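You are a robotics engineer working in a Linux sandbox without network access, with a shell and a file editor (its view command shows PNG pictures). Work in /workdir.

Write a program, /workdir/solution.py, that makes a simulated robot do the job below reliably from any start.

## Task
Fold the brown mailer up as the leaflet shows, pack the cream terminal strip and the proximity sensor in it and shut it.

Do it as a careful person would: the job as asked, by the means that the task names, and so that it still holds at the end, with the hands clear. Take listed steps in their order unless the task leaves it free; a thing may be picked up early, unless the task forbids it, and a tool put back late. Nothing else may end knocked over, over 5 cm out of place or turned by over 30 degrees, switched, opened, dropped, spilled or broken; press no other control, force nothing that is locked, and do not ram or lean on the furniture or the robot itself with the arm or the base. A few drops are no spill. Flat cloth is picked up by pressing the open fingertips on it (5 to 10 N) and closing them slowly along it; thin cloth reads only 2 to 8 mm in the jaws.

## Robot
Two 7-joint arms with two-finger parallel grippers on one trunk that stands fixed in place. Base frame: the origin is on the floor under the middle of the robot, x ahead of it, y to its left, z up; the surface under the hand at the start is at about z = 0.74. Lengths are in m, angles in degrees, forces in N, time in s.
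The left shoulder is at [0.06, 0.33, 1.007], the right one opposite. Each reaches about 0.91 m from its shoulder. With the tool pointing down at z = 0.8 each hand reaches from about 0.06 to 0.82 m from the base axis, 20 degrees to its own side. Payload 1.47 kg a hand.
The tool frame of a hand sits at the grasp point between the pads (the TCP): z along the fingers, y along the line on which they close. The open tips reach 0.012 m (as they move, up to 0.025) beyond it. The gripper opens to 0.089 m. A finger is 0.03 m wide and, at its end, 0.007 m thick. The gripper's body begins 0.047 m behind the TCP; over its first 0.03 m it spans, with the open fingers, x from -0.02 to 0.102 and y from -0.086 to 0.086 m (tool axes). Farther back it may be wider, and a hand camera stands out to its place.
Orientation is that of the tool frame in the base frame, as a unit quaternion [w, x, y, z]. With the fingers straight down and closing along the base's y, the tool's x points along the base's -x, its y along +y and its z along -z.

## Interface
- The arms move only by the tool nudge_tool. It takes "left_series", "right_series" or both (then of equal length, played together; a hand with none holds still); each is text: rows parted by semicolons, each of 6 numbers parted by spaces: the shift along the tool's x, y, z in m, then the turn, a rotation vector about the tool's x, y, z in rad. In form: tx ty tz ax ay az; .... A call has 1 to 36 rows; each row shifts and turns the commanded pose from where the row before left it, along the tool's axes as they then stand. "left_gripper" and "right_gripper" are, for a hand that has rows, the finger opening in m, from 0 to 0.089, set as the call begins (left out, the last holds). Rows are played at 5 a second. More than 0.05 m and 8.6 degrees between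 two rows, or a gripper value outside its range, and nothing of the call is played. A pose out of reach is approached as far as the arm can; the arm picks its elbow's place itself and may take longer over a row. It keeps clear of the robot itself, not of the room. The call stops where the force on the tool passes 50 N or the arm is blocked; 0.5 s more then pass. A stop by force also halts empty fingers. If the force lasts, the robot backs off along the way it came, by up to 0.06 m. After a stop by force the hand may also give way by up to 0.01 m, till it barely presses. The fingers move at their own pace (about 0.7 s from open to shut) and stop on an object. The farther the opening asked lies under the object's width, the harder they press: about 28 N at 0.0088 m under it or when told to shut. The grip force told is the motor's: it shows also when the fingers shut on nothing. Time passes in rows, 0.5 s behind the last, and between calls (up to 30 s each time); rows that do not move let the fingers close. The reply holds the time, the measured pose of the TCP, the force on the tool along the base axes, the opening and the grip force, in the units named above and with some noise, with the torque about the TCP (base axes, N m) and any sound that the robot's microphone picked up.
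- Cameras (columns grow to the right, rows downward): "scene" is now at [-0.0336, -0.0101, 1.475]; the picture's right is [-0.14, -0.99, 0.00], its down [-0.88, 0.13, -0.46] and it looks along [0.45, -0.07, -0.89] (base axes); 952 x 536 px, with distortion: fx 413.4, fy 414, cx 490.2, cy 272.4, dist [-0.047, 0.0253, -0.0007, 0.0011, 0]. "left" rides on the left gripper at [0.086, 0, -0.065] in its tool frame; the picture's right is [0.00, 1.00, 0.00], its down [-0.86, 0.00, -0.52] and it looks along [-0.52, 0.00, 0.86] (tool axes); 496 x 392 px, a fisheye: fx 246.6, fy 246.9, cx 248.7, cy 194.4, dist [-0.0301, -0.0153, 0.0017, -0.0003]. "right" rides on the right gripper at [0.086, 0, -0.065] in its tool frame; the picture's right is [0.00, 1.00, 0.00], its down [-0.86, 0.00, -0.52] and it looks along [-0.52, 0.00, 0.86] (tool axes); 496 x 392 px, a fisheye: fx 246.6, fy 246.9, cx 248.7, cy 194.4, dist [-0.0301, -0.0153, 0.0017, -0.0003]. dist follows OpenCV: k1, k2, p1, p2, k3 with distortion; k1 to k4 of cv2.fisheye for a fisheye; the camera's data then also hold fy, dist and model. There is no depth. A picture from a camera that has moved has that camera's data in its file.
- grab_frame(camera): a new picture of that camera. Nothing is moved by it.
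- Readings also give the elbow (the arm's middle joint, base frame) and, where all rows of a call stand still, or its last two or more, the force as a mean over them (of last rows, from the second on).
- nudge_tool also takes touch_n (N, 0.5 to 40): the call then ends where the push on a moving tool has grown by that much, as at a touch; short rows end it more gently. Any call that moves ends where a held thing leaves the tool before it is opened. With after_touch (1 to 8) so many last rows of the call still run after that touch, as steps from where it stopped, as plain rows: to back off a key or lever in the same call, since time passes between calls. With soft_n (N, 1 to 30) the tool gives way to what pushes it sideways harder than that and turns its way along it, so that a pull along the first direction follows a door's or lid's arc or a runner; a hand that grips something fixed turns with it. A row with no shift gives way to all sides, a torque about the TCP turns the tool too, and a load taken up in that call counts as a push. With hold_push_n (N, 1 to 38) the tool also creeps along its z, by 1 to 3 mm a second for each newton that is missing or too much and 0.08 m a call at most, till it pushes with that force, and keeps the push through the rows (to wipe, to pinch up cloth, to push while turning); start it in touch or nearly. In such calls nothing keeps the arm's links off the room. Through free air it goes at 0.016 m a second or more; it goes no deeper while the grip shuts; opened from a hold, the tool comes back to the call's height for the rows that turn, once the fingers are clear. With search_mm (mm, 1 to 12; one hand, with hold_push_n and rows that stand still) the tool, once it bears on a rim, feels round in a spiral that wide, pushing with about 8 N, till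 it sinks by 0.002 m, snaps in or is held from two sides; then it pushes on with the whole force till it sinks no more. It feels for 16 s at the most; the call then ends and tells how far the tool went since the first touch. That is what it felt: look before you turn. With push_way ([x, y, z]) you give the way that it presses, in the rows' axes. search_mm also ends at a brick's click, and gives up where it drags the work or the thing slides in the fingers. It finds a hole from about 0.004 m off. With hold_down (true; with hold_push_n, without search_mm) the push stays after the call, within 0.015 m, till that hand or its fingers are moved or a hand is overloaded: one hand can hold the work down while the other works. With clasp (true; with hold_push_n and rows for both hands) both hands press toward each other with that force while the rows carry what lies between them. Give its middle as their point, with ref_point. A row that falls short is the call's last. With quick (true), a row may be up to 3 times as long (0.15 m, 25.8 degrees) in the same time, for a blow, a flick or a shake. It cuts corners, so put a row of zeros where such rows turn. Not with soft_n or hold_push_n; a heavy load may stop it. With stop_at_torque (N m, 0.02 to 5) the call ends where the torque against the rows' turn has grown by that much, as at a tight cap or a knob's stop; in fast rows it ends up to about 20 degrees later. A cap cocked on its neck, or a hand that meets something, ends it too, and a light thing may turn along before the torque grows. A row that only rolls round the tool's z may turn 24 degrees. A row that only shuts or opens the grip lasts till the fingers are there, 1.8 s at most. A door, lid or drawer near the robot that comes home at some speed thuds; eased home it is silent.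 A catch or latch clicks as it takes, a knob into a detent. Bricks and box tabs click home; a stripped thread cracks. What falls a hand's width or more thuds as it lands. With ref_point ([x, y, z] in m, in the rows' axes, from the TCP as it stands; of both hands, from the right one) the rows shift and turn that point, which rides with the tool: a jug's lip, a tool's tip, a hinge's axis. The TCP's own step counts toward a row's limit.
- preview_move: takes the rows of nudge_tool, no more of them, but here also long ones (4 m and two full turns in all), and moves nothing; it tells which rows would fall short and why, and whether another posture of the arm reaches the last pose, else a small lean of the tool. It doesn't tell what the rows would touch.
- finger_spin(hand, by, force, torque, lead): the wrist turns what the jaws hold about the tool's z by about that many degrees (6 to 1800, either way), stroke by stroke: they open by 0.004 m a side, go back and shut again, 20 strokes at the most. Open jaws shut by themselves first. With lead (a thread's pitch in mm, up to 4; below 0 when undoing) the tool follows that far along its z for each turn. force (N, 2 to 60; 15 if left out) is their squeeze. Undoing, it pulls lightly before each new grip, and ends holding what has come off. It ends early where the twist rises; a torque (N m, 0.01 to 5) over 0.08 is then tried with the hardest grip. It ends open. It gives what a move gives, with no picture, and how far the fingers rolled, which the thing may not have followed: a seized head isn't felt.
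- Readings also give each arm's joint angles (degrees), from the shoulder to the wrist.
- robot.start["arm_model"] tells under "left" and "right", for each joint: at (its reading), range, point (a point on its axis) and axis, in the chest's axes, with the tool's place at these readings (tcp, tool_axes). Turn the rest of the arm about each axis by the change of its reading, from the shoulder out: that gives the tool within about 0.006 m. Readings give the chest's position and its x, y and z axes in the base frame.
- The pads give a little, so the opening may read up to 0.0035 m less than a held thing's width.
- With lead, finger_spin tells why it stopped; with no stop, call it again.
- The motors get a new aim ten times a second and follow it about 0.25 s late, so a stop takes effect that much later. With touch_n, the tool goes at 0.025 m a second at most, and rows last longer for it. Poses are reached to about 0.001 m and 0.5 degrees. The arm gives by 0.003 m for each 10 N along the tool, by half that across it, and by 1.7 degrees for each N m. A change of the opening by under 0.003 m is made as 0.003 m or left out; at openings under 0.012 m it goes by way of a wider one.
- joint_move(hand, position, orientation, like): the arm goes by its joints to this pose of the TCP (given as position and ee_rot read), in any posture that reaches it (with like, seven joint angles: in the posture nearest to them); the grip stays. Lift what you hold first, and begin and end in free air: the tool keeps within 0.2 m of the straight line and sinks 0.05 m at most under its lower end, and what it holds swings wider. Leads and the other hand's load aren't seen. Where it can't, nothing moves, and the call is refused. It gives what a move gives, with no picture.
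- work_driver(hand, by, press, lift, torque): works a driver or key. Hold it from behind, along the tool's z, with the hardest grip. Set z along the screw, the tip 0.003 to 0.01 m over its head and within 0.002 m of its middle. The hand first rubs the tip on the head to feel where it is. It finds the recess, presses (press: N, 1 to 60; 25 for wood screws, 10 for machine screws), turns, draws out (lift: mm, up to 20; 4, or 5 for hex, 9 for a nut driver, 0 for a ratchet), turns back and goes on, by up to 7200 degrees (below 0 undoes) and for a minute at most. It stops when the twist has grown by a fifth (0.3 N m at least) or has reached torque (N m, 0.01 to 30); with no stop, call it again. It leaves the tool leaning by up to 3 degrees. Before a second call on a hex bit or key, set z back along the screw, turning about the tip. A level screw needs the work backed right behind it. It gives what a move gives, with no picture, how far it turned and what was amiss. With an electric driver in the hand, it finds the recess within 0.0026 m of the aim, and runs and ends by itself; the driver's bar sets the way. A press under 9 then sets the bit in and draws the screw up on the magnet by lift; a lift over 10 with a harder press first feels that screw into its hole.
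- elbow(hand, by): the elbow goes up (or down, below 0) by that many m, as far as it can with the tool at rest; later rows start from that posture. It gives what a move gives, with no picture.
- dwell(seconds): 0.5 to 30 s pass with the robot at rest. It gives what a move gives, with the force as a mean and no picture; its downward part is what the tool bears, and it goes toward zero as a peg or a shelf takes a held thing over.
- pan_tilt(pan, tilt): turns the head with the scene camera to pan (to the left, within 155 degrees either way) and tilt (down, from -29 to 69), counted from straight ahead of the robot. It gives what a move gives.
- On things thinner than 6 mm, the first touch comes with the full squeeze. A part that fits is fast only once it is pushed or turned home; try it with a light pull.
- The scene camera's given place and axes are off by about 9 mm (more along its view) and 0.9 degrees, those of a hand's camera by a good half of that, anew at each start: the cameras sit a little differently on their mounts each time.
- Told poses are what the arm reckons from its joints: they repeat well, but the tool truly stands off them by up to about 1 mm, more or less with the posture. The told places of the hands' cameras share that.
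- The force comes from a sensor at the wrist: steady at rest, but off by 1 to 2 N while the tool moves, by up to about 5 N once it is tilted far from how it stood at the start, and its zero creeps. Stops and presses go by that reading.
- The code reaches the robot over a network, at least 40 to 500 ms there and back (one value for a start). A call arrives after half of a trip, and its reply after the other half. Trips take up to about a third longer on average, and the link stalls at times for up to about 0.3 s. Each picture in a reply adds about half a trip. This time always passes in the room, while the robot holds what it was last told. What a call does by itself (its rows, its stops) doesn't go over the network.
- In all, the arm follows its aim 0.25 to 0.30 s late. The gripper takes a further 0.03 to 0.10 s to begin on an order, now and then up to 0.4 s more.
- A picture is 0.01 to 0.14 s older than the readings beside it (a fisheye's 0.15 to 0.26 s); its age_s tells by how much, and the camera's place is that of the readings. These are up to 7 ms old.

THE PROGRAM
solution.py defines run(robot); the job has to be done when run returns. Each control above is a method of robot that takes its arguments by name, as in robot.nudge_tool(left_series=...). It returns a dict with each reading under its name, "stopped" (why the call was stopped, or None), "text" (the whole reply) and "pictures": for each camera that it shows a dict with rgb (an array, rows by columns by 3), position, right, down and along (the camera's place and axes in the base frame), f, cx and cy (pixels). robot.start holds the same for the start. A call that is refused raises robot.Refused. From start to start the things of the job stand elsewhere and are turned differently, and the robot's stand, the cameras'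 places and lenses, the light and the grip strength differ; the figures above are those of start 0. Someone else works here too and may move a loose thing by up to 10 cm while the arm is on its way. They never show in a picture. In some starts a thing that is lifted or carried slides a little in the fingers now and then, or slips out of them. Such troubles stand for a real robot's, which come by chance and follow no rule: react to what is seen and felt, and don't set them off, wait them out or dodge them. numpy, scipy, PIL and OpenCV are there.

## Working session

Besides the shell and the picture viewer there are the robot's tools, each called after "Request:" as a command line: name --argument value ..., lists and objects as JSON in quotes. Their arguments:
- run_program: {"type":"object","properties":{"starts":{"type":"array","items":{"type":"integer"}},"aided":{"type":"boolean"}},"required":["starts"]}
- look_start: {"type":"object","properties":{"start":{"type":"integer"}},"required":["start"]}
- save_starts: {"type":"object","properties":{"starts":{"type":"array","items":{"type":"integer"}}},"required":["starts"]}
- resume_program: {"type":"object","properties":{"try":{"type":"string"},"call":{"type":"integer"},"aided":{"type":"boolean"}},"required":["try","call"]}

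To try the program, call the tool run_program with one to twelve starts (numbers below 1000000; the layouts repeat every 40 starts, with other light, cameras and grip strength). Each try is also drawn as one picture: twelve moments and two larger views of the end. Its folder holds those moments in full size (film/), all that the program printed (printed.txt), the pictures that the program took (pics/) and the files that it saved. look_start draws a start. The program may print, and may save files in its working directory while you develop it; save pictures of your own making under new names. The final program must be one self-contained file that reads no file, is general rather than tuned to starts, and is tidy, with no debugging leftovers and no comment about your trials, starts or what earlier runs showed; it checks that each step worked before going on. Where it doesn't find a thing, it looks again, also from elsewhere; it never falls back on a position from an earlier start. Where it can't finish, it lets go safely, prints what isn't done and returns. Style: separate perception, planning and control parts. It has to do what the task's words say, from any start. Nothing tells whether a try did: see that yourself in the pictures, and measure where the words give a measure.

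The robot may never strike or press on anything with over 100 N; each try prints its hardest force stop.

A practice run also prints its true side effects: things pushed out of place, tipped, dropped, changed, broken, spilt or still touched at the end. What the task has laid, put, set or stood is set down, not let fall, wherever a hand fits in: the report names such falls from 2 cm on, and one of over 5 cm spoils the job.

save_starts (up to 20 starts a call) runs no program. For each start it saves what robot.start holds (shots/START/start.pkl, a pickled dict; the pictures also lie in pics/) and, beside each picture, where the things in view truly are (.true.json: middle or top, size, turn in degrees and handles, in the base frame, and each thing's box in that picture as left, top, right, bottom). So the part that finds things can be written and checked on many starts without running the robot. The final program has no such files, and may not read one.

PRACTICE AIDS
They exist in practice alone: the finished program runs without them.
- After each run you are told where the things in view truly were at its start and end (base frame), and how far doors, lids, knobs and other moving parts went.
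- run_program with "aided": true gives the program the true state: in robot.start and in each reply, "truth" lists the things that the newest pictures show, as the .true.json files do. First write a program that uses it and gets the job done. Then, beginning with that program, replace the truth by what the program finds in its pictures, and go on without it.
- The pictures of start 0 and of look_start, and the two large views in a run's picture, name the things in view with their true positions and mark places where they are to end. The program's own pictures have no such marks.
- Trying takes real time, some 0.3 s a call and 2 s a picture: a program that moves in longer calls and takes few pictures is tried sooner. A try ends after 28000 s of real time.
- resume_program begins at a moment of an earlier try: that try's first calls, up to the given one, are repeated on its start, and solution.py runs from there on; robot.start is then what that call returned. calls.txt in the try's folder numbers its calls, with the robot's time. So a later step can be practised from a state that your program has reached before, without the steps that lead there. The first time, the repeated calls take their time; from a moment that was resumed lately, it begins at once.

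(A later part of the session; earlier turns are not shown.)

Request:
run_program --starts '[6,16,20,0]' --aided true

```text
start 6: the program ran to its end; ended at 214 s after 100 calls; force stops 0; side effects: none; picture: runs/044_start6/film.png
truly, at the start (base frame, m): brown mailer middle [0.385, -0.051, 0.741], turned -93.0 degrees; cream terminal strip middle [0.385, 0.306, 0.748], turned -76.0 degrees; brown mailer inside top [0.389, -0.051, 0.743], turned -93.0 degrees; proximity sensor middle [0.378, -0.373, 0.752], turned -107.0 degrees; brown mailer left wall top middle [0.392, 0.109, 0.741], turned to 0.0 degrees (shut 90.0, open 0.0); brown mailer left outer wall middle [0.391, 0.074, 0.741], turned to -0.0 degrees (shut 90.0, open 0.0); brown mailer left inner wall middle [0.394, 0.143, 0.741], turned to 0.0 degrees (shut 90.0, open 0.0); brown mailer left front ear middle [0.304, 0.068, 0.741], turned to -0.0 degrees (shut 90.0, open 0.0); brown mailer left back ear middle [0.477, 0.06, 0.741], turned to 0.0 degrees (shut 90.0, open 0.0); brown mailer right inner wall middle [0.376, -0.245, 0.741], turned to 0.0 degrees (shut 90.0, open 0.0); brown mailer right wall top middle [0.378, -0.211, 0.741], turned to 0.0 degrees (shut 90.0, open 0.0); brown mailer right outer wall middle [0.379, -0.176, 0.741], turned to -0.0 degrees (shut 90.0, open 0.0); brown mailer right back ear middle [0.466, -0.17, 0.741], turned to 0.0 degrees (shut 90.0, open 0.0); brown mailer right front ear middle [0.293, -0.162, 0.741], turned to -0.0 degrees (shut 90.0, open 0.0); brown mailer front wall middle [0.297, -0.047, 0.741], turned to 0.0 degrees (shut 90.0, open 0.0); brown mailer back wall middle [0.473, -0.055, 0.741], turned to -0.0 degrees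 (shut 90.0, open 0.0)
truly, at the end (base frame, m): brown mailer middle [0.424, -0.002, 0.753], turned -84.0 degrees; cream terminal strip middle [0.385, 0.306, 0.748], turned -76.0 degrees; brown mailer inside top [0.428, -0.002, 0.753], turned -84.0 degrees; proximity sensor middle [0.378, -0.373, 0.752], turned -107.0 degrees; brown mailer right inner wall middle [0.444, -0.195, 0.753], turned to 0.0 degrees (shut 90.0, open 0.0); brown mailer right front ear middle [0.383, -0.122, 0.794], turned to -1.2 degrees (shut 90.0, open 0.0); grey t-shirt middle [0.557, 0.417, 0.784], its own corners (two of the hem, then the upper outer ends) [[0.566, 0.323, 0.744], [0.538, 0.428, 0.742], [0.686, 0.337, 0.752], [0.497, 0.348, 0.741]], the middle of its top edge [0.589, 0.528, 0.744], 12% lying open; brown mailer left inner wall middle [0.403, 0.191, 0.753], turned to -0.0 degrees (shut 90.0, open 0.0); brown mailer right wall top middle [0.44, -0.161, 0.753], turned to 0.3 degrees (shut 90.0, open 0.0); brown mailer left front ear middle [0.359, 0.106, 0.794], turned to -1.2 degrees (shut 90.0, open 0.0); brown mailer left wall top middle [0.407, 0.157, 0.753], turned to -0.0 degrees (shut 90.0, open 0.0); brown mailer right outer wall middle [0.437, -0.127, 0.753], turned to -0.0 degrees (shut 90.0, open 0.0); yellow cloth middle [0.516, -0.529, 0.757], its own corners [[0.617, -0.504, 0.748], [0.597, -0.584, 0.741], [0.464, -0.565, 0.741], [0.467, -0.429, 0.741]], 29% lying open; brown mailer left outer wall middle [0.411, 0.122, 0.753], turned to 0.0 degrees (shut 90.0, open 0.0); brown mailer right back ear middle [0.521, -0.108, 0.742], turned to 0.4 degrees (shut 90.0, open 0.0); brown mailer left back ear middle [0.497, 0.121, 0.742], turned to 0.0 degrees (shut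 90.0, open 0.0)
truly, parts that move: brown mailer left wall top turns from 90 (shut) to 0 (open) degrees: 0 at the start, 0 to 0 on the way, -0 at the end; brown mailer left outer wall turns from 90 (shut) to 0 (open) degrees: -0 at the start, -0 to -0 on the way, 0 at the end; brown mailer left inner wall turns from 90 (shut) to 0 (open) degrees: 0 at the start, 0 to 0 on the way, -0 at the end; brown mailer left front ear turns from 90 (shut) to 0 (open) degrees: -0 at the start, -11.9 to -0 on the way, -1.2 at the end; brown mailer left back ear turns from 90 (shut) to 0 (open) degrees: 0 at the start, 0 to 0.1 on the way, 0 at the end; brown mailer right inner wall turns from 90 (shut) to 0 (open) degrees: 0 at the start, 0 to 0 on the way, 0 at the end; brown mailer right wall top turns from 90 (shut) to 0 (open) degrees: 0 at the start, 0 to 0.5 on the way, 0.3 at the end; brown mailer right outer wall turns from 90 (shut) to 0 (open) degrees: -0 at the start, -0.1 to 0.8 on the way, -0 at the end
Stopped: the right hand does not get the mailer under its fingers. Not done: fold the back wall up; fold the ears and the side walls in; pack the parts; fold the wings and the tuck; shut the lid.

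start 16: the program ran to its end; ended at 395 s after 137 calls; force stops 0; side effects: spares box front is still touched; picture: runs/044_start16/film.png
truly, at the start (base frame, m): brown mailer middle [0.595, 0.032, 0.741], turned -72.0 degrees; cream terminal strip middle [0.627, 0.361, 0.748], turned 45.0 degrees; brown mailer inside top [0.599, 0.033, 0.743], turned -72.0 degrees; proximity sensor middle [0.624, -0.271, 0.752], turned -71.0 degrees; brown mailer left inner wall middle [0.534, 0.216, 0.741], turned to 0.0 degrees (shut 90.0, open 0.0); brown mailer left front ear middle [0.477, 0.113, 0.741], turned to -0.0 degrees (shut 90.0, open 0.0); brown mailer left wall top middle [0.544, 0.183, 0.741], turned to 0.0 degrees (shut 90.0, open 0.0); brown mailer left outer wall middle [0.556, 0.15, 0.741], turned to -0.0 degrees (shut 90.0, open 0.0); brown mailer left back ear middle [0.641, 0.168, 0.741], turned to 0.0 degrees (shut 90.0, open 0.0); brown mailer front wall middle [0.512, 0.004, 0.741], turned to 0.0 degrees (shut 90.0, open 0.0)
truly, at the end (base frame, m): brown mailer middle [0.494, -0.003, 0.742], turned -92.0 degrees; cream terminal strip middle [0.627, 0.361, 0.748], turned 45.0 degrees; brown mailer inside top [0.498, -0.004, 0.743], turned -92.0 degrees; proximity sensor middle [0.624, -0.271, 0.752], turned -71.0 degrees; brown mailer front wall middle [0.437, -0.001, 0.773], turned to 89.5 degrees (shut 90.0, open 0.0); brown mailer left front ear middle [0.465, 0.091, 0.772], turned to 83.0 degrees (shut 90.0, open 0.0); brown mailer left outer wall middle [0.498, 0.121, 0.742], turned to 0.2 degrees (shut 90.0, open 0.0); brown mailer left back ear middle [0.543, 0.09, 0.779], turned to 78.5 degrees (shut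 90.0, open 0.0); brown mailer right front ear middle [0.458, -0.094, 0.772], turned to 85.6 degrees (shut 90.0, open 0.0); brown mailer back wall middle [0.563, -0.006, 0.771], turned to 66.6 degrees (shut 90.0, open 0.0); brown mailer left wall top middle [0.5, 0.156, 0.742], turned to 1.0 degrees (shut 90.0, open 0.0); brown mailer right back ear middle [0.536, -0.099, 0.779], turned to 80.8 degrees (shut 90.0, open 0.0); brown mailer lid middle [0.596, -0.007, 0.85], turned to 0.6 degrees (shut 90.0, open 0.0); brown mailer left inner wall middle [0.501, 0.191, 0.743], turned to -0.0 degrees (shut 90.0, open 0.0); brown mailer right outer wall middle [0.489, -0.128, 0.742], turned to 0.1 degrees (shut 90.0, open 0.0); brown mailer left lid wing middle [0.6, 0.098, 0.85], turned to 0.2 degrees (shut 90.0, open 0.0)
truly, parts that move: brown mailer left inner wall turns from 90 (shut) to 0 (open) degrees: 0 at the start, 0 to 0 on the way, -0 at the end; brown mailer left front ear turns from 90 (shut) to 0 (open) degrees: -0 at the start, -13.4 to 141.2 on the way, 83 at the end; brown mailer left wall top turns from 90 (shut) to 0 (open) degrees: 0 at the start, 0 to 1.2 on the way, 1 at the end; brown mailer left outer wall turns from 90 (shut) to 0 (open) degrees: -0 at the start, -0.1 to 2.5 on the way, 0.2 at the end; brown mailer left back ear turns from 90 (shut) to 0 (open) degrees: 0 at the start, -4.7 to 134.6 on the way, 78.5 at the end; brown mailer front wall turns from 90 (shut) to 0 (open) degrees: 0 at the start, 0 to 142.8 on the way, 89.5 at the end; brown mailer right front ear turns from 90 (shut) to 0 (open) degrees: -0 at the start, -13.4 to 144.9 on the way, 85.6 at the end; brown mailer back wall turns from 90 (shut) to 0 (open) degrees: -0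 at the start, -0 to 137.9 on the way, 66.6 at the end
Stopped: the right hand cannot set out: no posture suits its way. Not done: fold the ears and the side walls in; pack the parts; fold the wings and the tuck; shut the lid.

start 20: the program ran to its end; ended at 438 s after 137 calls; force stops 0; side effects: spares box front is still touched; picture: runs/044_start20/film.png
truly, at the start (base frame, m): brown mailer middle [0.375, -0.201, 0.741], turned -126.0 degrees; cream terminal strip middle [0.363, 0.234, 0.748], turned 133.0 degrees; brown mailer inside top [0.379, -0.203, 0.743], turned -126.0 degrees; proximity sensor middle [0.338, -0.454, 0.752], turned -102.0 degrees; brown mailer left front ear middle [0.372, -0.057, 0.741], turned to -0.0 degrees (shut 90.0, open 0.0); brown mailer left outer wall middle [0.448, -0.099, 0.741], turned to -0.0 degrees (shut 90.0, open 0.0); brown mailer left wall top middle [0.468, -0.071, 0.741], turned to 0.0 degrees (shut 90.0, open 0.0); brown mailer left inner wall middle [0.488, -0.043, 0.741], turned to 0.0 degrees (shut 90.0, open 0.0); brown mailer right lid wing middle [0.456, -0.389, 0.741], turned to 0.0 degrees (shut 90.0, open 0.0); brown mailer front wall middle [0.304, -0.15, 0.741], turned to 0.0 degrees (shut 90.0, open 0.0); brown mailer right back ear middle [0.379, -0.345, 0.741], turned to 0.0 degrees (shut 90.0, open 0.0); brown mailer left back ear middle [0.513, -0.158, 0.741], turned to 0.0 degrees (shut 90.0, open 0.0); brown mailer lid middle [0.517, -0.303, 0.741], turned to -0.0 degrees (shut 90.0, open 0.0); brown mailer back wall middle [0.447, -0.252, 0.741], turned to -0.0 degrees (shut 90.0, open 0.0); brown mailer right outer wall middle [0.303, -0.303, 0.741], turned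 to -0.0 degrees (shut 90.0, open 0.0); brown mailer tuck flap middle [0.585, -0.351, 0.741], turned to -0.0 degrees (shut 90.0, open 0.0)
truly, at the end (base frame, m): brown mailer middle [0.447, -0.044, 0.742], turned -85.0 degrees; cream terminal strip middle [0.363, 0.234, 0.748], turned 133.0 degrees; brown mailer inside top [0.451, -0.043, 0.743], turned -85.0 degrees; proximity sensor middle [0.338, -0.454, 0.752], turned -102.0 degrees; brown mailer front wall middle [0.39, -0.049, 0.773], turned to 89.2 degrees (shut 90.0, open 0.0); brown mailer left front ear middle [0.406, 0.045, 0.772], turned to 84.4 degrees (shut 90.0, open 0.0); brown mailer left outer wall middle [0.435, 0.081, 0.742], turned to 0.1 degrees (shut 90.0, open 0.0); brown mailer left back ear middle [0.485, 0.055, 0.779], turned to 77.9 degrees (shut 90.0, open 0.0); brown mailer right front ear middle [0.423, -0.137, 0.772], turned to 86.8 degrees (shut 90.0, open 0.0); brown mailer back wall middle [0.517, -0.037, 0.77], turned to 64.2 degrees (shut 90.0, open 0.0); brown mailer left wall top middle [0.432, 0.116, 0.742], turned to 0.1 degrees (shut 90.0, open 0.0); brown mailer right back ear middle [0.503, -0.134, 0.779], turned to 77.9 degrees (shut 90.0, open 0.0); brown mailer left inner wall middle [0.429, 0.15, 0.742], turned to -0.0 degrees (shut 90.0, open 0.0); brown mailer lid middle [0.554, -0.034, 0.848], turned to 0.5 degrees (shut 90.0, open 0.0); brown mailer right outer wall middle [0.458, -0.168, 0.742], turned to 0.2 degrees (shut 90.0, open 0.0); brown mailer left lid wing middle [0.544, 0.071, 0.848], turned to 0.3 degrees (shut 90.0, open 0.0)
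truly, parts that move: brown mailer left front ear turns from 90 (shut) to 0 (open) degrees: -0 at the start, -12.5 to 142.7 on the way, 84.4 at the end; brown mailer left outer wall turns from 90 (shut) to 0 (open) degrees: -0 at the start, -0 to 0.9 on the way, 0.1 at the end; brown mailer left wall top turns from 90 (shut) to 0 (open) degrees: 0 at the start, 0 to 0.5 on the way, 0.1 at the end; brown mailer left inner wall turns from 90 (shut) to 0 (open) degrees: 0 at the start, 0 to 0 on the way, -0 at the end; brown mailer right lid wing turns from 90 (shut) to 0 (open) degrees: 0 at the start, 0 to 0.2 on the way, 0.2 at the end; brown mailer front wall turns from 90 (shut) to 0 (open) degrees: 0 at the start, 0 to 142.4 on the way, 89.2 at the end; brown mailer right back ear turns from 90 (shut) to 0 (open) degrees: 0 at the start, -4.8 to 137.3 on the way, 77.9 at the end; brown mailer left back ear turns from 90 (shut) to 0 (open) degrees: 0 at the start, -4.8 to 133.1 on the way, 77.9 at the end
Stopped: the right hand cannot set out: no posture suits its way. Not done: fold the ears and the side walls in; pack the parts; fold the wings and the tuck; shut the lid.

start 0: the program ran to its end; ended at 633 s after 263 calls; force stops 0; side effects: none; picture: runs/044_start0/film.png
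truly, at the start (base frame, m): brown mailer middle [0.33, 0.032, 0.741], turned -77.0 degrees; cream terminal strip middle [0.364, 0.309, 0.748], turned 150.0 degrees; brown mailer inside top [0.334, 0.032, 0.743], turned -77.0 degrees; proximity sensor middle [0.378, -0.31, 0.752], turned -98.0 degrees; brown mailer right lid wing middle [0.523, -0.033, 0.741], turned to 0.0 degrees (shut 90.0, open 0.0); brown mailer right back ear middle [0.439, -0.062, 0.741], turned to 0.0 degrees (shut 90.0, open 0.0); brown mailer right inner wall middle [0.372, -0.158, 0.741], turned to 0.0 degrees (shut 90.0, open 0.0); brown mailer right wall top middle [0.364, -0.124, 0.741], turned to 0.0 degrees (shut 90.0, open 0.0); brown mailer right outer wall middle [0.357, -0.09, 0.741], turned to -0.0 degrees (shut 90.0, open 0.0); brown mailer left back ear middle [0.389, 0.163, 0.741], turned to 0.0 degrees (shut 90.0, open 0.0); brown mailer left lid wing middle [0.477, 0.172, 0.741], turned to 0.0 degrees (shut 90.0, open 0.0); brown mailer lid middle [0.5, 0.069, 0.741], turned to -0.0 degrees (shut 90.0, open 0.0); brown mailer tuck flap middle [0.581, 0.087, 0.741], turned to -0.0 degrees (shut 90.0, open 0.0); brown mailer left wall top middle [0.295, 0.188, 0.741], turned to 0.0 degrees (shut 90.0, open 0.0); brown mailer left outer wall middle [0.302, 0.154, 0.741], turned to -0.0 degrees (shut 90.0, open 0.0); brown mailer back wall middle [0.416, 0.051, 0.741], turned to -0.0 degrees (shut 90.0, open 0.0)
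truly, at the end (base frame, m): brown mailer middle [0.423, 0.027, 0.741], turned -90.0 degrees; cream terminal strip middle [0.419, 0.049, 0.751], turned 0.0 degrees; brown mailer inside top [0.427, 0.027, 0.743], turned -90.0 degrees; proximity sensor middle [0.378, -0.31, 0.752], turned -98.0 degrees; brown mailer right lid wing middle [0.48, -0.078, 0.86], turned to 0.2 degrees (shut 90.0, open 0.0); grey t-shirt middle [0.557, 0.517, 0.784], its own corners (two of the hem, then the upper outer ends) [[0.565, 0.423, 0.744], [0.538, 0.528, 0.742], [0.686, 0.437, 0.752], [0.497, 0.448, 0.741]], the middle of its top edge [0.589, 0.628, 0.744], 12% lying open; yellow cloth middle [0.516, -0.429, 0.757], its own corners [[0.617, -0.404, 0.748], [0.596, -0.484, 0.741], [0.464, -0.465, 0.741], [0.467, -0.329, 0.741]], 29% lying open; brown mailer right wall top middle [0.423, -0.063, 0.805], turned to 86.6 degrees (shut 90.0, open 0.0); brown mailer tuck flap middle [0.478, 0.027, 0.942], turned to 1.4 degrees (shut 90.0, open 0.0); brown mailer left lid wing middle [0.48, 0.132, 0.86], turned to 0.2 degrees (shut 90.0, open 0.0); brown mailer right outer wall middle [0.423, -0.066, 0.773], turned to 89.6 degrees (shut 90.0, open 0.0); brown mailer right inner wall middle [0.423, -0.059, 0.774], turned to 92.8 degrees (shut 90.0, open 0.0); brown mailer lid middle [0.48, 0.027, 0.859], turned to 1.2 degrees (shut 90.0, open 0.0); brown mailer left wall top middle [0.423, 0.117, 0.805], turned to 83.9 degrees (shut 90.0, open 0.0); brown mailer left outer wall middle [0.423, 0.121, 0.773], turned to 89.6 degrees (shut 90.0, open 0.0); brown mailer left inner wall middle [0.423, 0.113, 0.774], turned to 95.4 degrees (shut 90.0, open 0.0)
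truly, parts that move: brown mailer right lid wing turns from 90 (shut) to 0 (open) degrees: 0 at the start, 0 to 0.3 on the way, 0.2 at the end; brown mailer right back ear turns from 90 (shut) to 0 (open) degrees: 0 at the start, -4.6 to 129.1 on the way, 89.5 at the end; brown mailer right inner wall turns from 90 (shut) to 0 (open) degrees: 0 at the start, 0 to 109.1 on the way, 92.8 at the end; brown mailer right wall top turns from 90 (shut) to 0 (open) degrees: 0 at the start, 0 to 99.1 on the way, 86.6 at the end; brown mailer right outer wall turns from 90 (shut) to 0 (open) degrees: -0 at the start, -0 to 90.4 on the way, 89.6 at the end; brown mailer left back ear turns from 90 (shut) to 0 (open) degrees: 0 at the start, -4.6 to 136.8 on the way, 89.5 at the end; brown mailer left lid wing turns from 90 (shut) to 0 (open) degrees: 0 at the start, 0 to 0.2 on the way, 0.2 at the end; brown mailer lid turns from 90 (shut) to 0 (open) degrees: -0 at the start, -0.1 to 5.8 on the way, 1.2 at the end
Stopped: the right hand cannot set out: no posture suits its way. Not done: pack the parts; fold the wings and the tuck; shut the lid.
```

```bash
cd /workdir; sed -n '/== raise_front/,$p' runs/044_start6/log.txt | cut -c1-150 | sed -n '22,52p'; for s in 16 20; do grep -E "PLAN|==" runs/044_start$s/log.txt | cut -c1-120 | tail -9; done
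```

```text
 47    95s lift_front_edge            r nudg p[-28.7 -27.1 141.2] o41.3 f[-4.7 -2.3  3.4] T(407 -55 z44 y-3.0 t49) B=49 
 48    97s lift_front_edge            r nudg p[-63.  -26.3 106.8] o40.8 f[-1.7  0.5  0.3] T(398 -54 z33 y-3.0 t34) F=4 B=34 
 49    98s lift_front_edge/free       r nudg p[-108.7  -27.   109. ] o40.5 f[-0.1 -0.2  0. ] T(390 -54 z16 y-3.0 t16) F=1 B=16 
 50   105s raise_front_wall/scoop     r nudg p[ 47.3 -27.5 150.1] o70.5 f[-2.2 -0.   0.4] T(426 -56 z57 y-3.0 t71) F=4 B=69 lid=2 
 51   107s raise_front_wall/pinch     r nudg p[ 51.5 -26.5 150.8] o70.5 f[-1.2 -0.7 -0.2] T(430 -56 z60 y-3.0 t75) lid=4 
 52   109s raise_front_wall           r nudg p[ 51.3 -26.6 144.8] o2.7 f[-1.5  0.8  0.3] T(441 -56 z59 y-3.0 t87) F=1 B=85 lid=2 
 53   122s raise_front_wall           r dwel p[ 51.3 -26.6 144.6] o2.7 f[-1.4  0.7  0.2] T(441 -56 z59 y-3.0 t87) 
 54   125s raise_front_wall/rock      r nudg p[-21.8 -25.6 112.7] o3.2 f[3.5 5.1 0.1] T(405 -55 z42 y-2.0 t46) F=40 B=46 
 55   127s let_go/leave               l nudg p[94.4 11.7 51.9] o0.0 f[ 0.3  0.1 -0.5] T(403 -56 z42 y-2.0 t46) 
 56   130s go_home                    l nudg p[-39.7 353.7 299.2] o0.0 f[ 0.1  0.6 -0.4] T(403 -56 z42 y-2.0 t46) 
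 57   134s raise_front_wall/lay       r nudg p[-56.9 -26.9  31.9] o2.7 f[-1.3 -0.1  1.9] T(387 -55 z2 y-2.0 t1) F=86 B=3 
 58   136s raise_front_wall/drag      r nudg p[-19.6  19.   32.5] o2.7 f[-0.4 -0.5  1.5] T(422 -2 z2 y6.0 t1) 
 59   140s raise_front_wall/bend      r nudg p[ 5.5 24.2 22.6] o3.2 f[-3.2 -1.5  6.8] T(425 -2 z2 y6.0 t2) F=140 lfe=-5 rfe=-5 lid=-3 
 60   152s raise_front_wall           r dwel p[ 5.9 24.2 20.8] o2.7 f[-1.   0.7  2.6] T(425 -2 z2 y6.0 t1) F=142 lfe=-12 rfe=-12 
 61   156s raise_front_wall/ease      r nudg p[-19.7  19.3  32.9] o2.7 f[-0.   0.1  0.1] T(423 -2 z2 y6.0 t1) F=85 B=10 lfe=-1 rfe=-1 
 62   157s let_go                     r nudg p[-19.8  19.3  32.6] o30.0 f[-0.1 -0.2  0. ] T(423 -2 z10 y6.0 t9) 
 63   159s let_go/leave               r nudg p[-24.4  19.3  92.3] o30.0 f[-0.1 -0.4  0. ] T(423 -2 z10 y6.0 t9) 
 64   162s go_home                    r nudg p[  42.3 -295.6  297. ] o30.0 f[-0.2 -0.5  0. ] T(423 -2 z10 y6.0 t9) 
 65   163s go_home                    l nudg p[-41.5 387.2 299.1] o0.0 f[ 0.1  0.2 -0.5] T(423 -2 z10 y6.0 t9) 
 67    FIND 428.5 0.2 4.8 moved 9.0 err(5.5 2.2 -1.2) ag 0.96 cpu 0.5 front=91 back=-2 T(423 -2 z10 y6.0 t9)
== done raise_front_wall call 67 T(423 -2 z10 y6.0 t9) F=85 B=11 lid=-3
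== raise_back_wall ()
 68   167s set_out                    r join p[ -50.5 -314.3  299. ] o30.0 f[-0.4 -0.7 -0.3] T(423 -2 z10 y6.0 t9) 
 69   169s set_out                    r nudg p[ -50.7 -314.5  299.4] o0.0 f[-0.4 -0.6 -0.3] T(423 -2 z10 y6.0 t9) 
       PLAN right way 0 cost 0.5 [ -7. -20. -10. 124.  24.  87.  65.]
 70   172s approach                   r nudg p[  -0.6 -143.9   69.1] o0.0 f[-0.4 -0.5 -0.3] T(423 -2 z10 y6.0 t9) 
 71    FIND 434.9 -1.6 5.8 moved 8.7 err(11.9 0.4 -0.2) ag 0.97 cpu 0.2  T(423 -2 z10 y6.0 t9)
 72   174s approach/approach          r nudg p[  -0.8 -143.8   21.1] o0.0 f[-0.  -0.4  0. ] T(423 -2 z10 y6.0 t9) 
 73   176s hold_down/touch            r nudg p[  -1.2 -143.8   10.4] o0.0 f[-0.3 -0.5  0.1] T(422 -2 z1 y6.0 t0) STOP stopped in row 7 (right hand): t
 74   177s hold_down                  r nudg p[   4.2 -143.5    9.6] o0.0 f[-0.3  0.5 18.9] T(422 -2 z1 y6.0 t0) 
 75    FIND 423.7 -2.6 6.0 moved 11.6 err(1.7 -0.6 -0.0) ag 0.88 cpu 0.2  T(422 -2 z1 y6.0 t0)
       PLAN left way 0 cost 0.3 [ 87. -86. -53. 123. -41.  98. 135.]
       PLAN right way 2 cost 1.8 [-106.  -60.   50.  127.   71.  121.   54.]
== done raise_back_wall call 90 T(497 -2 z1 y-1.0 t0) F=85 B=80
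== fold_sides ()
       PLAN right way 0 cost 0.5 [-74. -29.  45. 119.  32. 101.  58.]
       PLAN left way 0 cost 0.9 [ -9. -21. -14. 135.  50.  81. 156.]
       PLAN left way 0 cost 0.5 [-64. -32.  36. 125.  38.  89.  51.]
       PLAN right way 0 cost 0.6 [-106.  -51.   55.  132.   79.  126.  140.]
       PLAN right way 0 cost 33.3 [ -6. -13.  -9. 115.  14. 102.  82.]
       PLAN left way 0 cost 0.4 [  2. -25. -11. 130.  26.  77.  82.]
       PLAN right way 0 cost 0.8 [ -5. -19. -15. 121.  13.  86.  63.]
== done raise_back_wall call 90 T(445 -45 z1 y5.0 t0) F=85 B=80
== fold_sides ()
       PLAN right way 0 cost 0.5 [-64. -25.  33. 122.  31.  90.  47.]
       PLAN left way 0 cost 0.9 [-95. -55.  51. 138.  84. 120. 148.]
       PLAN left way 0 cost 2.5 [-123.   47.  133.  131.  -17.   72.  115.]
       PLAN right way 0 cost 0.6 [-19. -15. -12. 129.  47.  91. 149.]
       PLAN right way 0 cost 31.9 [-12.  -8.  -7. 110.   8. 108.  70.]
```

```bash
cd /workdir; sed -n '/== fold_sides/,$p' runs/044_start0/log.txt | grep -v -E "set_out|go_home" | cut -c1-160 | sed -n '14,200p'
```

```text
105   277s fold_ears                  r dwel p[  36.2 -167.3   52.7] o0.0 f[0.  0.5 0.2] T(430 29 z0 y1.0 t0) 
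106   278s fold_ears                  r nudg p[ -85.7 -168.2   48.8] o0.0 f[-0.4  0.5 -0.6] T(430 29 z0 y1.0 t0) 
107   286s fold_ears/bend front       r nudg p[-28.4 -74.   26.1] o0.0 f[ 0.5 -1.  -0.3] T(430 30 z0 y1.0 t0) rfe=145 
108   298s fold_ears                  r dwel p[-28.4 -74.1  26.2] o0.0 f[ 0.3 -0.8  0. ] T(430 30 z0 y1.0 t0) 
109   302s fold_ears/ease front       r nudg p[ -32.9 -164.8   48.4] o0.0 f[-0.2  0.1  0. ] T(430 29 z0 y1.0 t0) rfe=86 
110   303s fold_ears                  r dwel p[ -32.7 -164.5   48.4] o0.0 f[-0.2  0.1  0. ] T(430 29 z0 y1.0 t0) 
112   306s let_go                     l nudg p[-57.   26.6  31.8] o36.0 f[0.1 0.1 0.4] T(430 29 z0 y1.0 t0) F=85 
113   308s let_go/leave               l nudg p[-61.3  26.1 111. ] o36.0 f[ 0.2 -0.1  0.4] T(430 29 z0 y1.0 t0) 
115    FIND 429.3 28.9 0.5 moved 1.0 err(-0.7 -0.1 -0.5) ag 0.94 cpu 0.4 front=85 back=72 T(430 29 z0 y1.0 t0)
       PLAN right way 0 cost 0.5 [-52. -31.  31. 127.  35.  86.  59.]
118   319s approach                   r nudg p[-65.5 -25.6 111.3] o36.0 f[-0.2  0.5  0.6] T(430 29 z0 y1.0 t0) 
119    FIND 429.4 29.2 0.5 moved 0.3 err(-0.6 0.2 -0.5) ag 0.91 cpu 0.2  T(430 29 z0 y1.0 t0)
120   321s approach/approach          r nudg p[-58.8 -26.7  30.9] o36.0 f[0.  0.2 0.5] T(430 29 z0 y1.0 t0) 
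121   322s pinch                      r nudg p[-59.  -26.6  30.3] o2.8 f[0.  0.2 0.3] T(430 29 z1 y1.0 t0) 
122   323s pinch/set                  r nudg p[-55.6 -26.6  30.5] o2.8 f[-0.2  0.   0.3] T(431 29 z1 y0.0 t0) F=89 
123    FIND 430.8 28.8 0.6 moved 1.6 err(-0.2 -0.2 0.6) ag 0.91 cpu 0.3 back=72 T(431 29 z1 y0.0 t0)
       PLAN left way 0 cost 0.6 [-27. -18.  -3. 132.  52.  86. 152.]
126   332s fold_ears                  l nudg p[ 89.2 167.   40.3] o0.0 f[0.3 0.6 0.8] T(431 29 z1 y1.0 t0) 
127   340s fold_ears/bend back        l nudg p[40.2 71.5 34.8] o0.0 f[-0.2  1.7  1. ] T(432 28 z1 y0.0 t0) B=69 lbe=137 
128   352s fold_ears                  l dwel p[40.2 71.6 34.8] o0.0 f[-0.5  1.3  1.3] T(431 28 z1 y0.0 t0) 
129   356s fold_ears/ease back        l nudg p[ 41.8 167.3  55.7] o0.0 f[0.  0.4 0.4] T(431 29 z1 y0.0 t0) B=66 lbe=81 
130   357s fold_ears                  l dwel p[ 42.  167.   55.5] o0.0 f[0.3 0.2 0.5] T(431 29 z1 y1.0 t0) 
131   358s fold_ears                  l nudg p[-84.  166.9  48.9] o0.0 f[0.2 0.2 0.7] T(431 29 z1 y1.0 t0) 
132   366s fold_ears/bend front       l nudg p[-27.4  73.1  26.9] o0.0 f[0.8 1.5 0.7] T(430 29 z1 y1.0 t0) lfe=146 
133   379s fold_ears                  l dwel p[-27.4  73.1  26.9] o0.0 f[0.9 0.9 0.6] T(430 29 z1 y1.0 t0) 
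134   382s fold_ears/ease front       l nudg p[-31.2 163.9  49. ] o0.0 f[0.1 0.2 0.7] T(431 29 z1 y0.0 t0) lfe=87 
135   383s fold_ears                  l dwel p[-31.3 163.4  48.7] o0.0 f[0.4 0.2 0.6] T(431 29 z1 y1.0 t0) 
137    FIND 430.3 29.5 0.5 moved 1.0 err(-0.7 0.5 0.5) ag 0.91 cpu 0.3 back=67 T(431 29 z1 y0.0 t0)
       PLAN left way 0 cost 0.5 [ -7. -10. -11. 112.  11. 105.  78.]
140   393s approach                   l nudg p[163.7  43.  246.1] o70.0 f[-0.1  0.4  0.4] T(431 29 z1 y1.0 t0) 
141    FIND 430.4 29.3 0.5 moved 0.2 err(-0.6 0.3 -0.5) ag 0.92 cpu 0.2  T(431 29 z1 y1.0 t0)
142   395s approach/approach          l nudg p[136.5  43.2 185.9] o70.0 f[-0.1  0.2  0.4] T(431 29 z1 y1.0 t0) 
143   397s pinch                      l nudg p[134.1  41.2 180.3] o2.8 f[0.1 0.4 0.5] T(431 29 z1 y1.0 t0) lid=-0 
144   400s pinch/set                  l nudg p[ 51.6  40.5 196.6] o2.8 f[0.1 3.  3.5] T(431 28 z1 y0.0 t0) B=91 
145   402s let_go                     r nudg p[-57.4 -27.   31.1] o36.0 f[-0.4 -0.1  0. ] T(430 27 z0 y1.0 t0) F=86 
146   403s let_go/leave               r nudg p[-62.8 -26.1 111.1] o36.0 f[-0.3  0.2  0.1] T(430 27 z1 y1.0 t0) 
148    FIND 428.7 26.6 0.5 moved 3.3 err(-0.3 -0.4 -0.5) ag 1.00 cpu 0.3 front=85 T(429 27 z1 y1.0 t0)
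       PLAN right way 1 cost 2.7 [-60. -31.  32. 140.  72.  90. -40.]
151   415s roll_in                    l nudg p[ 52.1  87.2 202.9] o2.8 f[ 0.1 -0.2  1.6] T(428 30 z21 y1.0 t13) lo=13 
152   418s roll_in/approach           r nudg p[ -21.  -255.1   47.6] o0.0 f[-0.2  0.4  0.2] T(428 30 z21 y1.0 t13) 
153   420s roll_in/under              r nudg p[ -21.5 -191.9   51.5] o0.0 f[-0.3 -0.1  0.1] T(428 30 z21 y1.0 t13) ro=4 rt=2 
154   423s roll_in                    l nudg p[ 53.9  42.7 196. ] o3.2 f[0.2 2.  4.4] T(425 27 z1 y1.0 t0) B=87 ro=27 rt=8 ri=7 lid=5 
155   426s roll_in/raise              r nudg p[ -21.  -140.6   97.9] o0.0 f[-0.3 -0.5 -0.2] T(424 27 z0 y0.0 t0) rbe=86 ro=63 
156   427s roll_in                    r nudg p[ -20.4 -161.6   74.7] o59.2 f[-0.2  0.  -0.5] T(424 27 z0 y0.0 t0) rt=6 ri=5 
157   432s roll_in/over               r nudg p[-20.6 -70.9  57.8] o59.6 f[-0.3  0.1  1.6] T(424 28 z0 y0.0 t0) rfe=90 rbe=90 ro=90 rt=82 ri=11 tuck=2 
158   442s roll_in                    r dwel p[-20.5 -71.1  57.8] o59.6 f[-0.6 -0.1  1.5] T(424 28 z0 y0.0 t0) lid=3 
159   444s roll_in                    r nudg p[-20.5 -69.9  43.1] o59.6 f[0.  0.6 2.2] T(424 28 z0 y0.0 t0) rt=96 ri=14 
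160   445s roll_in                    r nudg p[-20.3 -70.9  39.1] o54.8 f[0.1 0.1 2. ] T(424 27 z0 y0.0 t0) rt=98 ri=20 
161   447s roll_in                    r nudg p[-20.1 -72.9  35.2] o49.2 f[-0.2  1.2  1.7] T(424 27 z1 y1.0 t0) ri=27 
162   448s roll_in                    r nudg p[-21.  -75.1  29.7] o40.0 f[0.3 1.1 1.8] T(424 27 z0 y1.0 t0) ri=40 
163   449s roll_in                    r nudg p[-21.  -79.4  25.6] o35.2 f[-0.7  1.   1.7] T(424 27 z0 y1.0 t0) ri=50 
164   450s roll_in                    r nudg p[-20.5 -81.8  23.4] o30.0 f[0.2 1.2 1.2] T(425 26 z0 y1.0 t0) ri=57 
165   452s roll_in                    r nudg p[-20.3 -83.6  23.8] o24.4 f[0.5 2.7 0.3] T(425 26 z1 y1.0 t0) ri=63 
166   453s roll_in                    r nudg p[-20.3 -86.   24.7] o22.4 f[0.2 3.6 1.2] T(425 25 z1 y1.0 t0) rt=90 ri=74 
167   454s roll_in                    r nudg p[-21.1 -91.1  26.3] o9.6 f[-0.4  0.6 -0.2] T(424 26 z1 y1.0 t0) rt=71 ri=109 
168   456s roll_in                    r nudg p[-20.8 -91.1  26. ] o17.6 f[-0.2  0.2  0.2] T(424 26 z1 y1.0 t0) rt=80 ri=99  heard: click, click
169   457s roll_in                    r nudg p[-20.9 -90.9  26.2] o9.6 f[-0.2  0.7  0. ] T(424 26 z1 y0.0 t0) F=88 
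170   458s roll_in                    r nudg p[-21.  -90.9  26.1] o21.6 f[-0.2  0.3  0.1] T(424 26 z1 y1.0 t0) 
171   460s roll_in                    r nudg p[-20.7 -91.1  87.4] o21.6 f[-0.3 -0.1 -0.1] T(424 26 z1 y0.0 t0) 
172   461s roll_in/clear              r nudg p[-15.5 -90.4  84.6] o0.0 f[-0.4 -0.2 -0.2] T(424 26 z1 y1.0 t0) 
173   464s roll_in/press              r nudg p[-15.3 -89.1  70. ] o0.0 f[-6.3 -1.1 17.9] T(424 26 z0 y1.0 t0) rt=86 ri=93 
174   465s let_go/leave               r nudg p[-15.4 -91.1 108.4] o0.0 f[-0.3  0.1  0.1] T(424 26 z1 y1.0 t0) 
176   469s let_go                     l nudg p[ 53.2  42.8 196.4] o50.0 f[-0.1  0.3  0.5] T(424 27 z0 y1.0 t0) lid=1 
177   470s let_go/leave               l nudg p[ 67.1  43.9 264.5] o50.0 f[-0.5  0.   0.4] T(424 27 z0 y1.0 t0) 
179    FIND 422.2 27.0 0.1 moved 7.3 err(-1.8 0.0 -0.9) ag 0.96 cpu 0.2  T(424 27 z0 y1.0 t0)
       PLAN right way 0 cost 0.5 [-50. -28.  30. 125.  32.  88.  63.]
182   481s approach                   r nudg p[-58.9 -26.  113.1] o36.0 f[-0.  -0.3  0.1] T(424 27 z0 y1.0 t0) 
183    FIND 422.4 27.1 0.2 moved 0.4 err(-1.6 0.1 -0.8) ag 0.95 cpu 0.2  T(424 27 z0 y1.0 t0)
184   483s approach/approach          r nudg p[-56.6 -26.   32.7] o36.0 f[-0.1  0.2  0.4] T(424 27 z0 y1.0 t0) 
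185   485s pinch                      r nudg p[-56.7 -26.   32.6] o2.8 f[-0.2  0.3  0.1] T(424 26 z1 y0.0 t0) 
186   486s pinch/set                  r nudg p[-56.9 -25.9  32.8] o2.8 f[0.  0.2 0.3] T(423 26 z1 y0.0 t0) 
187    FIND 422.5 26.2 -0.1 moved 1.6 err(-0.5 0.2 -0.1) ag 0.96 cpu 0.3 back=89 T(423 26 z1 y0.0 t0)
       PLAN left way 1 cost 2.5 [-57. -22.  23. 135.  64.  89. -42.]
190   494s roll_in                    r nudg p[-56.6 -33.3  49.3] o2.8 f[-0.3  0.1 -0.5] T(423 25 z23 y0.0 t13) 
191   497s roll_in/approach           l nudg p[-21.4 254.9  48.3] o0.0 f[-0.   0.6  0.8] T(423 25 z23 y0.0 t13) 
192   499s roll_in/under              l nudg p[-22.5 192.6  52.5] o0.0 f[0.5 3.1 1.1] T(423 23 z22 y0.0 t13) lo=4 lt=2 li=2 
193   502s roll_in                    r nudg p[-56.6 -24.9  32.9] o2.8 f[ 0.2 -0.3  0.8] T(423 26 z1 y0.0 t0) lo=29 lt=7 li=6 
194   505s roll_in/raise              l nudg p[-21.7 139.9  98.7] o0.0 f[ 0.2  1.1 -0.1] T(423 26 z1 y0.0 t0) lo=64 
195   506s roll_in                    l nudg p[-21.6 161.2  76.1] o59.6 f[-0.1  1.3  0.8] T(423 26 z1 y0.0 t0) lbe=87 
196   511s roll_in/over               l nudg p[-21.8  70.   58.5] o59.6 f[-0.5  1.1  1.8] T(423 27 z1 y0.0 t0) lfe=90 lbe=90 lo=90 lt=81 li=11 
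197   521s roll_in                    l dwel p[-21.6  70.   58.6] o59.6 f[-0.5  0.2  1.8] T(423 27 z1 y0.0 t0) 
198   523s roll_in                    l nudg p[-21.2  69.3  44.4] o59.6 f[0.1 0.4 1.7] T(423 27 z1 y0.0 t0) lt=98 
199   524s roll_in                    l nudg p[-21.2  70.3  40.7] o55.2 f[-0.3 -0.5  2.1] T(423 27 z1 y0.0 t0) lt=99 li=15 
200   526s roll_in                    l nudg p[-21.3  71.6  35.9] o49.2 f[-0.9 -0.2  2.2] T(423 27 z1 y0.0 t0) li=25 
201   527s roll_in                    l nudg p[-21.2  75.   31.3] o41.6 f[-0.4  0.4  3.1] T(423 26 z1 y0.0 t0) li=36 
202   528s roll_in                    l nudg p[-22.   78.6  27.2] o34.8 f[ 0.3 -0.1  1.6] T(423 27 z1 y0.0 t0) li=47 STOP stopped in row 2 (left hand): the held
203   529s roll_in                    l nudg p[-20.4  78.6  25.5] o34.8 f[-0.9  0.1  2.1] T(423 27 z1 y0.0 t0) 
204   530s roll_in                    l nudg p[-20.1  81.3  23.6] o29.2 f[-0.4 -0.3  1.9] T(423 27 z1 y0.0 t0) li=56 
205   531s roll_in                    l nudg p[-20.2  83.7  24. ] o25.6 f[-1.1 -1.   2.4] T(423 28 z1 y0.0 t0) li=61 
206   532s roll_in                    l nudg p[-20.3  85.9  24.9] o22.8 f[-0.2 -2.1  1.8] T(423 28 z1 y0.0 t0) lt=92 li=71 
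207   534s roll_in                    l nudg p[-20.3  90.5  26.9] o9.2 f[0.3 1.6 1.5] T(423 27 z1 y0.0 t0) lt=71 li=109 
208   535s roll_in                    l nudg p[-19.9  90.1  26.4] o18.4 f[-0.   0.5  0.5] T(423 27 z1 y0.0 t0) lt=80 li=99  heard: click, click
209   536s roll_in                    l nudg p[-19.9  90.3  26.4] o9.6 f[0.2 2.9 0.8] T(423 26 z1 y0.0 t0) 
210   538s roll_in                    l nudg p[-19.8  90.3  26.3] o21.6 f[0.1 0.5 0.4] T(423 27 z1 y0.0 t0) 
211   539s roll_in                    l nudg p[-20.   90.5  87.9] o21.6 f[0.1 0.4 0.3] T(423 27 z1 y0.0 t0) 
212   540s roll_in/clear              l nudg p[-15.1  89.5  85.3] o0.0 f[0.1 0.3 0.3] T(423 27 z1 y0.0 t0) 
213   543s roll_in/press              l nudg p[-14.3  88.5  70.7] o0.0 f[-6.1  0.8 17.7] T(423 27 z1 y0.0 t0) lt=84 li=95 
214   544s let_go/leave               l nudg p[-15.7  91.3 108.6] o0.0 f[0.1 0.5 0.1] T(423 27 z1 y0.0 t0) 
216   549s let_go                     r nudg p[-56.8 -24.4  33. ] o36.0 f[-0.2 -0.   0.1] T(423 27 z0 y0.0 t0) 
217   550s let_go/leave               r nudg p[-62.2 -26.8 111.9] o36.0 f[-0.2  0.1 -0.1] T(423 27 z0 y0.0 t0) 
219    FIND 420.8 26.9 -0.2 moved 2.1 err(-2.2 -0.1 -0.2) ag 0.96 cpu 0.2  T(423 27 z0 y0.0 t0)
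== done fold_sides call 219 T(423 27 z0 y0.0 t0) F=89 B=89 lfe=90 rfe=90 lbe=90 rbe=90 lo=90 ro=90 lt=84 rt=87 li=95 ri=93
== pack ()
220    FIND 421.4 26.9 -0.2 moved 0.7 err(-1.6 -0.1 -0.2) ag 0.95 cpu 0.2  T(423 27 z0 y0.0 t0)
       PART terminal strip score 0.94 at 365 310 330  err(1.0 1.0 0.0) ground 0.00 local [-57.2 283. ]
       PLAN left way 1 cost 1.7 [ 69. -45. -55. 116. -37. 105.  -8.]
224   564s pick_up/hover              l nudg p[-57.5 282.1 124.4] o58.0 f[0.2 0.3 0.6] T(423 27 z0 y0.0 t0) 
       PART terminal strip score 0.91 at 360 310 150  err(-4.0 1.0 0.0) ground 0.00 local [-62.2 283. ]
226   566s pick_up                    l nudg p[-61.7 282.8  39.8] o58.0 f[0.3 0.3 0.8] T(423 27 z0 y0.0 t0) 
227   568s pick_up                    l nudg p[-62.1 282.1   9.9] o58.0 f[0.1 0.4 0.8] T(423 27 z0 y0.0 t0) 
228   570s pick_up                    l nudg p[-62.7 282.5   6.5] o30.0 f[0.2 0.4 0.6] T(423 27 z0 y0.0 t0) 
229    FIND 419.5 26.8 -0.1 moved 1.9 err(-3.5 -0.2 -0.1) ag 0.96 cpu 0.3  T(423 27 z0 y0.0 t0)
230   572s lay_in                     l nudg p[-60.4 282.5  94.2] o30.0 f[0.2 0.4 0.1] T(423 27 z0 y0.0 t0) strip(363 308 z96 y150 t0) 
231    FIND 418.4 26.9 -0.2 moved 1.3 err(-4.6 -0.1 -0.2) ag 0.95 cpu 0.3  T(423 27 z0 y0.0 t0)
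232   581s lay_in                     l nudg p[ -6.5 145.2  94.4] o30.0 f[0.3 0.4 0. ] T(423 27 z0 y0.0 t0) strip(409 172 z96 y0 t0) 
233   583s lay_in                     l nudg p[-2.  22.4 94.2] o30.0 f[-0.   0.4  0.3] T(423 27 z0 y0.0 t0) strip(413 49 z96 y0 t0) 
234   585s lay_in                     l nudg p[ 3.5 21.2 24.7] o30.0 f[-0.1  0.2  0.1] T(423 27 z0 y0.0 t0) strip(419 48 z26 y0 t0) 
235   588s lay_in/touch               l nudg p[ 3.4 22.2  9.7] o30.0 f[-0.   0.7  1.2] T(423 27 z0 y0.0 t0) strip(419 49 z11 y0 t0) STOP stopped in row 8 (left 
236   589s lay_in                     l nudg p[ 3.2 22.2 10.4] o38.8 f[0.1 0.1 0.5] T(423 27 z0 y0.0 t0) 
237   592s lay_in/leave               l nudg p[-11.6  23.1 119.3] o38.8 f[0.1 0.4 0.3] T(423 27 z0 y0.0 t0) 
238   593s pack/inspect               l nudg p[-27.9  10.  141.3] o88.4 f[0.1 0.  0.5] T(423 27 z0 y0.0 t0) 
239    FIND 418.3 27.0 -0.3 moved 0.3 err(-4.7 -0.0 -0.3) ag 0.98 cpu 0.3  T(423 27 z0 y0.0 t0)
       PART terminal strip score 0.65 at 460 66 90  err(41.3 17.0 -90.0) ground 0.19 local [41.8 39.2]
242    FIND 420.4 26.9 -0.2 moved 2.3 err(-2.6 -0.1 -0.2) ag 0.96 cpu 0.3  T(423 27 z0 y0.0 t0)
       PART terminal strip score 0.65 at 150 698 272  err(-269.0 648.5 -88.5) ground 0.00 local [-272.6  669.7]
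244   601s turn_head                  l pan_ p[ 16.5 392.2 308.6] o88.4 f[-0.1  0.3  0.5] T(423 27 z0 y0.0 t0) 
       PART terminal strip score 0.73 at 150 680 272  err(-269.0 631.0 -88.5) ground 0.00 local [-272.6  652.2]
246   604s turn_head                  l pan_ p[ 16.5 392.2 308.6] o88.4 f[-0.1  0.2  0.4] T(423 27 z0 y0.0 t0) 
       PLAN left way 1 cost 3.1 [ 56. -41. -47. 123. -40.  92. -70.]
249   612s pick_up/hover              l nudg p[-273.1  652.   123.6] o58.4 f[-0.3  0.3  0.5] T(423 27 z0 y0.0 t0) 
       PART terminal strip score 0.52 at 138 583 184  err(-281.0 534.0 4.5) ground 0.00 local [-284.3  555.2]
251   615s pick_up                    l nudg p[-273.1  651.4  163.2] o58.4 f[-0.2  0.2  0.4] T(423 27 z0 y0.0 t0) 
253    FIND 420.9 26.9 -0.1 moved 0.6 err(-2.1 -0.1 -0.1) ag 0.95 cpu 0.3  T(423 27 z0 y0.0 t0)
       PART terminal strip score 0.64 at 245 698 272  err(-174.0 648.5 -88.5) ground 0.00 local [-177.2  670.3]
255   621s turn_head                  l pan_ p[-12.9 422.8 299.2] o58.4 f[-0.2  0.4  0.5] T(423 27 z0 y0.0 t0) 
       PART terminal strip score 0.66 at 150 698 257  err(-269.0 648.5 77.0) ground 0.00 local [-272.2  670.1]
257   624s turn_head                  l pan_ p[-12.9 422.8 299.2] o58.4 f[-0.2  0.3  0.6] T(423 27 z0 y0.0 t0) 
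       PART terminal strip score 0.63 at 382 -310 263  err(-36.5 -359.0 83.0) ground 0.00 local [ -37.7 -336.9]
259   627s turn_head                  l pan_ p[-12.9 422.8 299.2] o58.4 f[-0.3  0.4  0.5] T(423 27 z0 y0.0 t0) 
       PART terminal strip score 0.66 at 248 698 272  err(-171.5 648.5 -88.5) ground 0.00 local [-174.7  670.3]
261   630s turn_head                  l pan_ p[-12.9 422.8 299.2] o58.4 f[-0.2  0.5  0.6] T(423 27 z0 y0.0 t0) 
       PART terminal strip score 0.82 at 265 -700 182  err(-154.0 -749.0 1.5) ground 0.00 local [-154.5 -727.2]
263   633s turn_head                  l pan_ p[-12.9 422.8 299.2] o58.4 f[-0.2  0.5  0.5] T(423 27 z0 y0.0 t0) 
       PLAN right way 0 cost 28.7 [  0. -19.  -4. 119.  -2.  92.  -5.]
```

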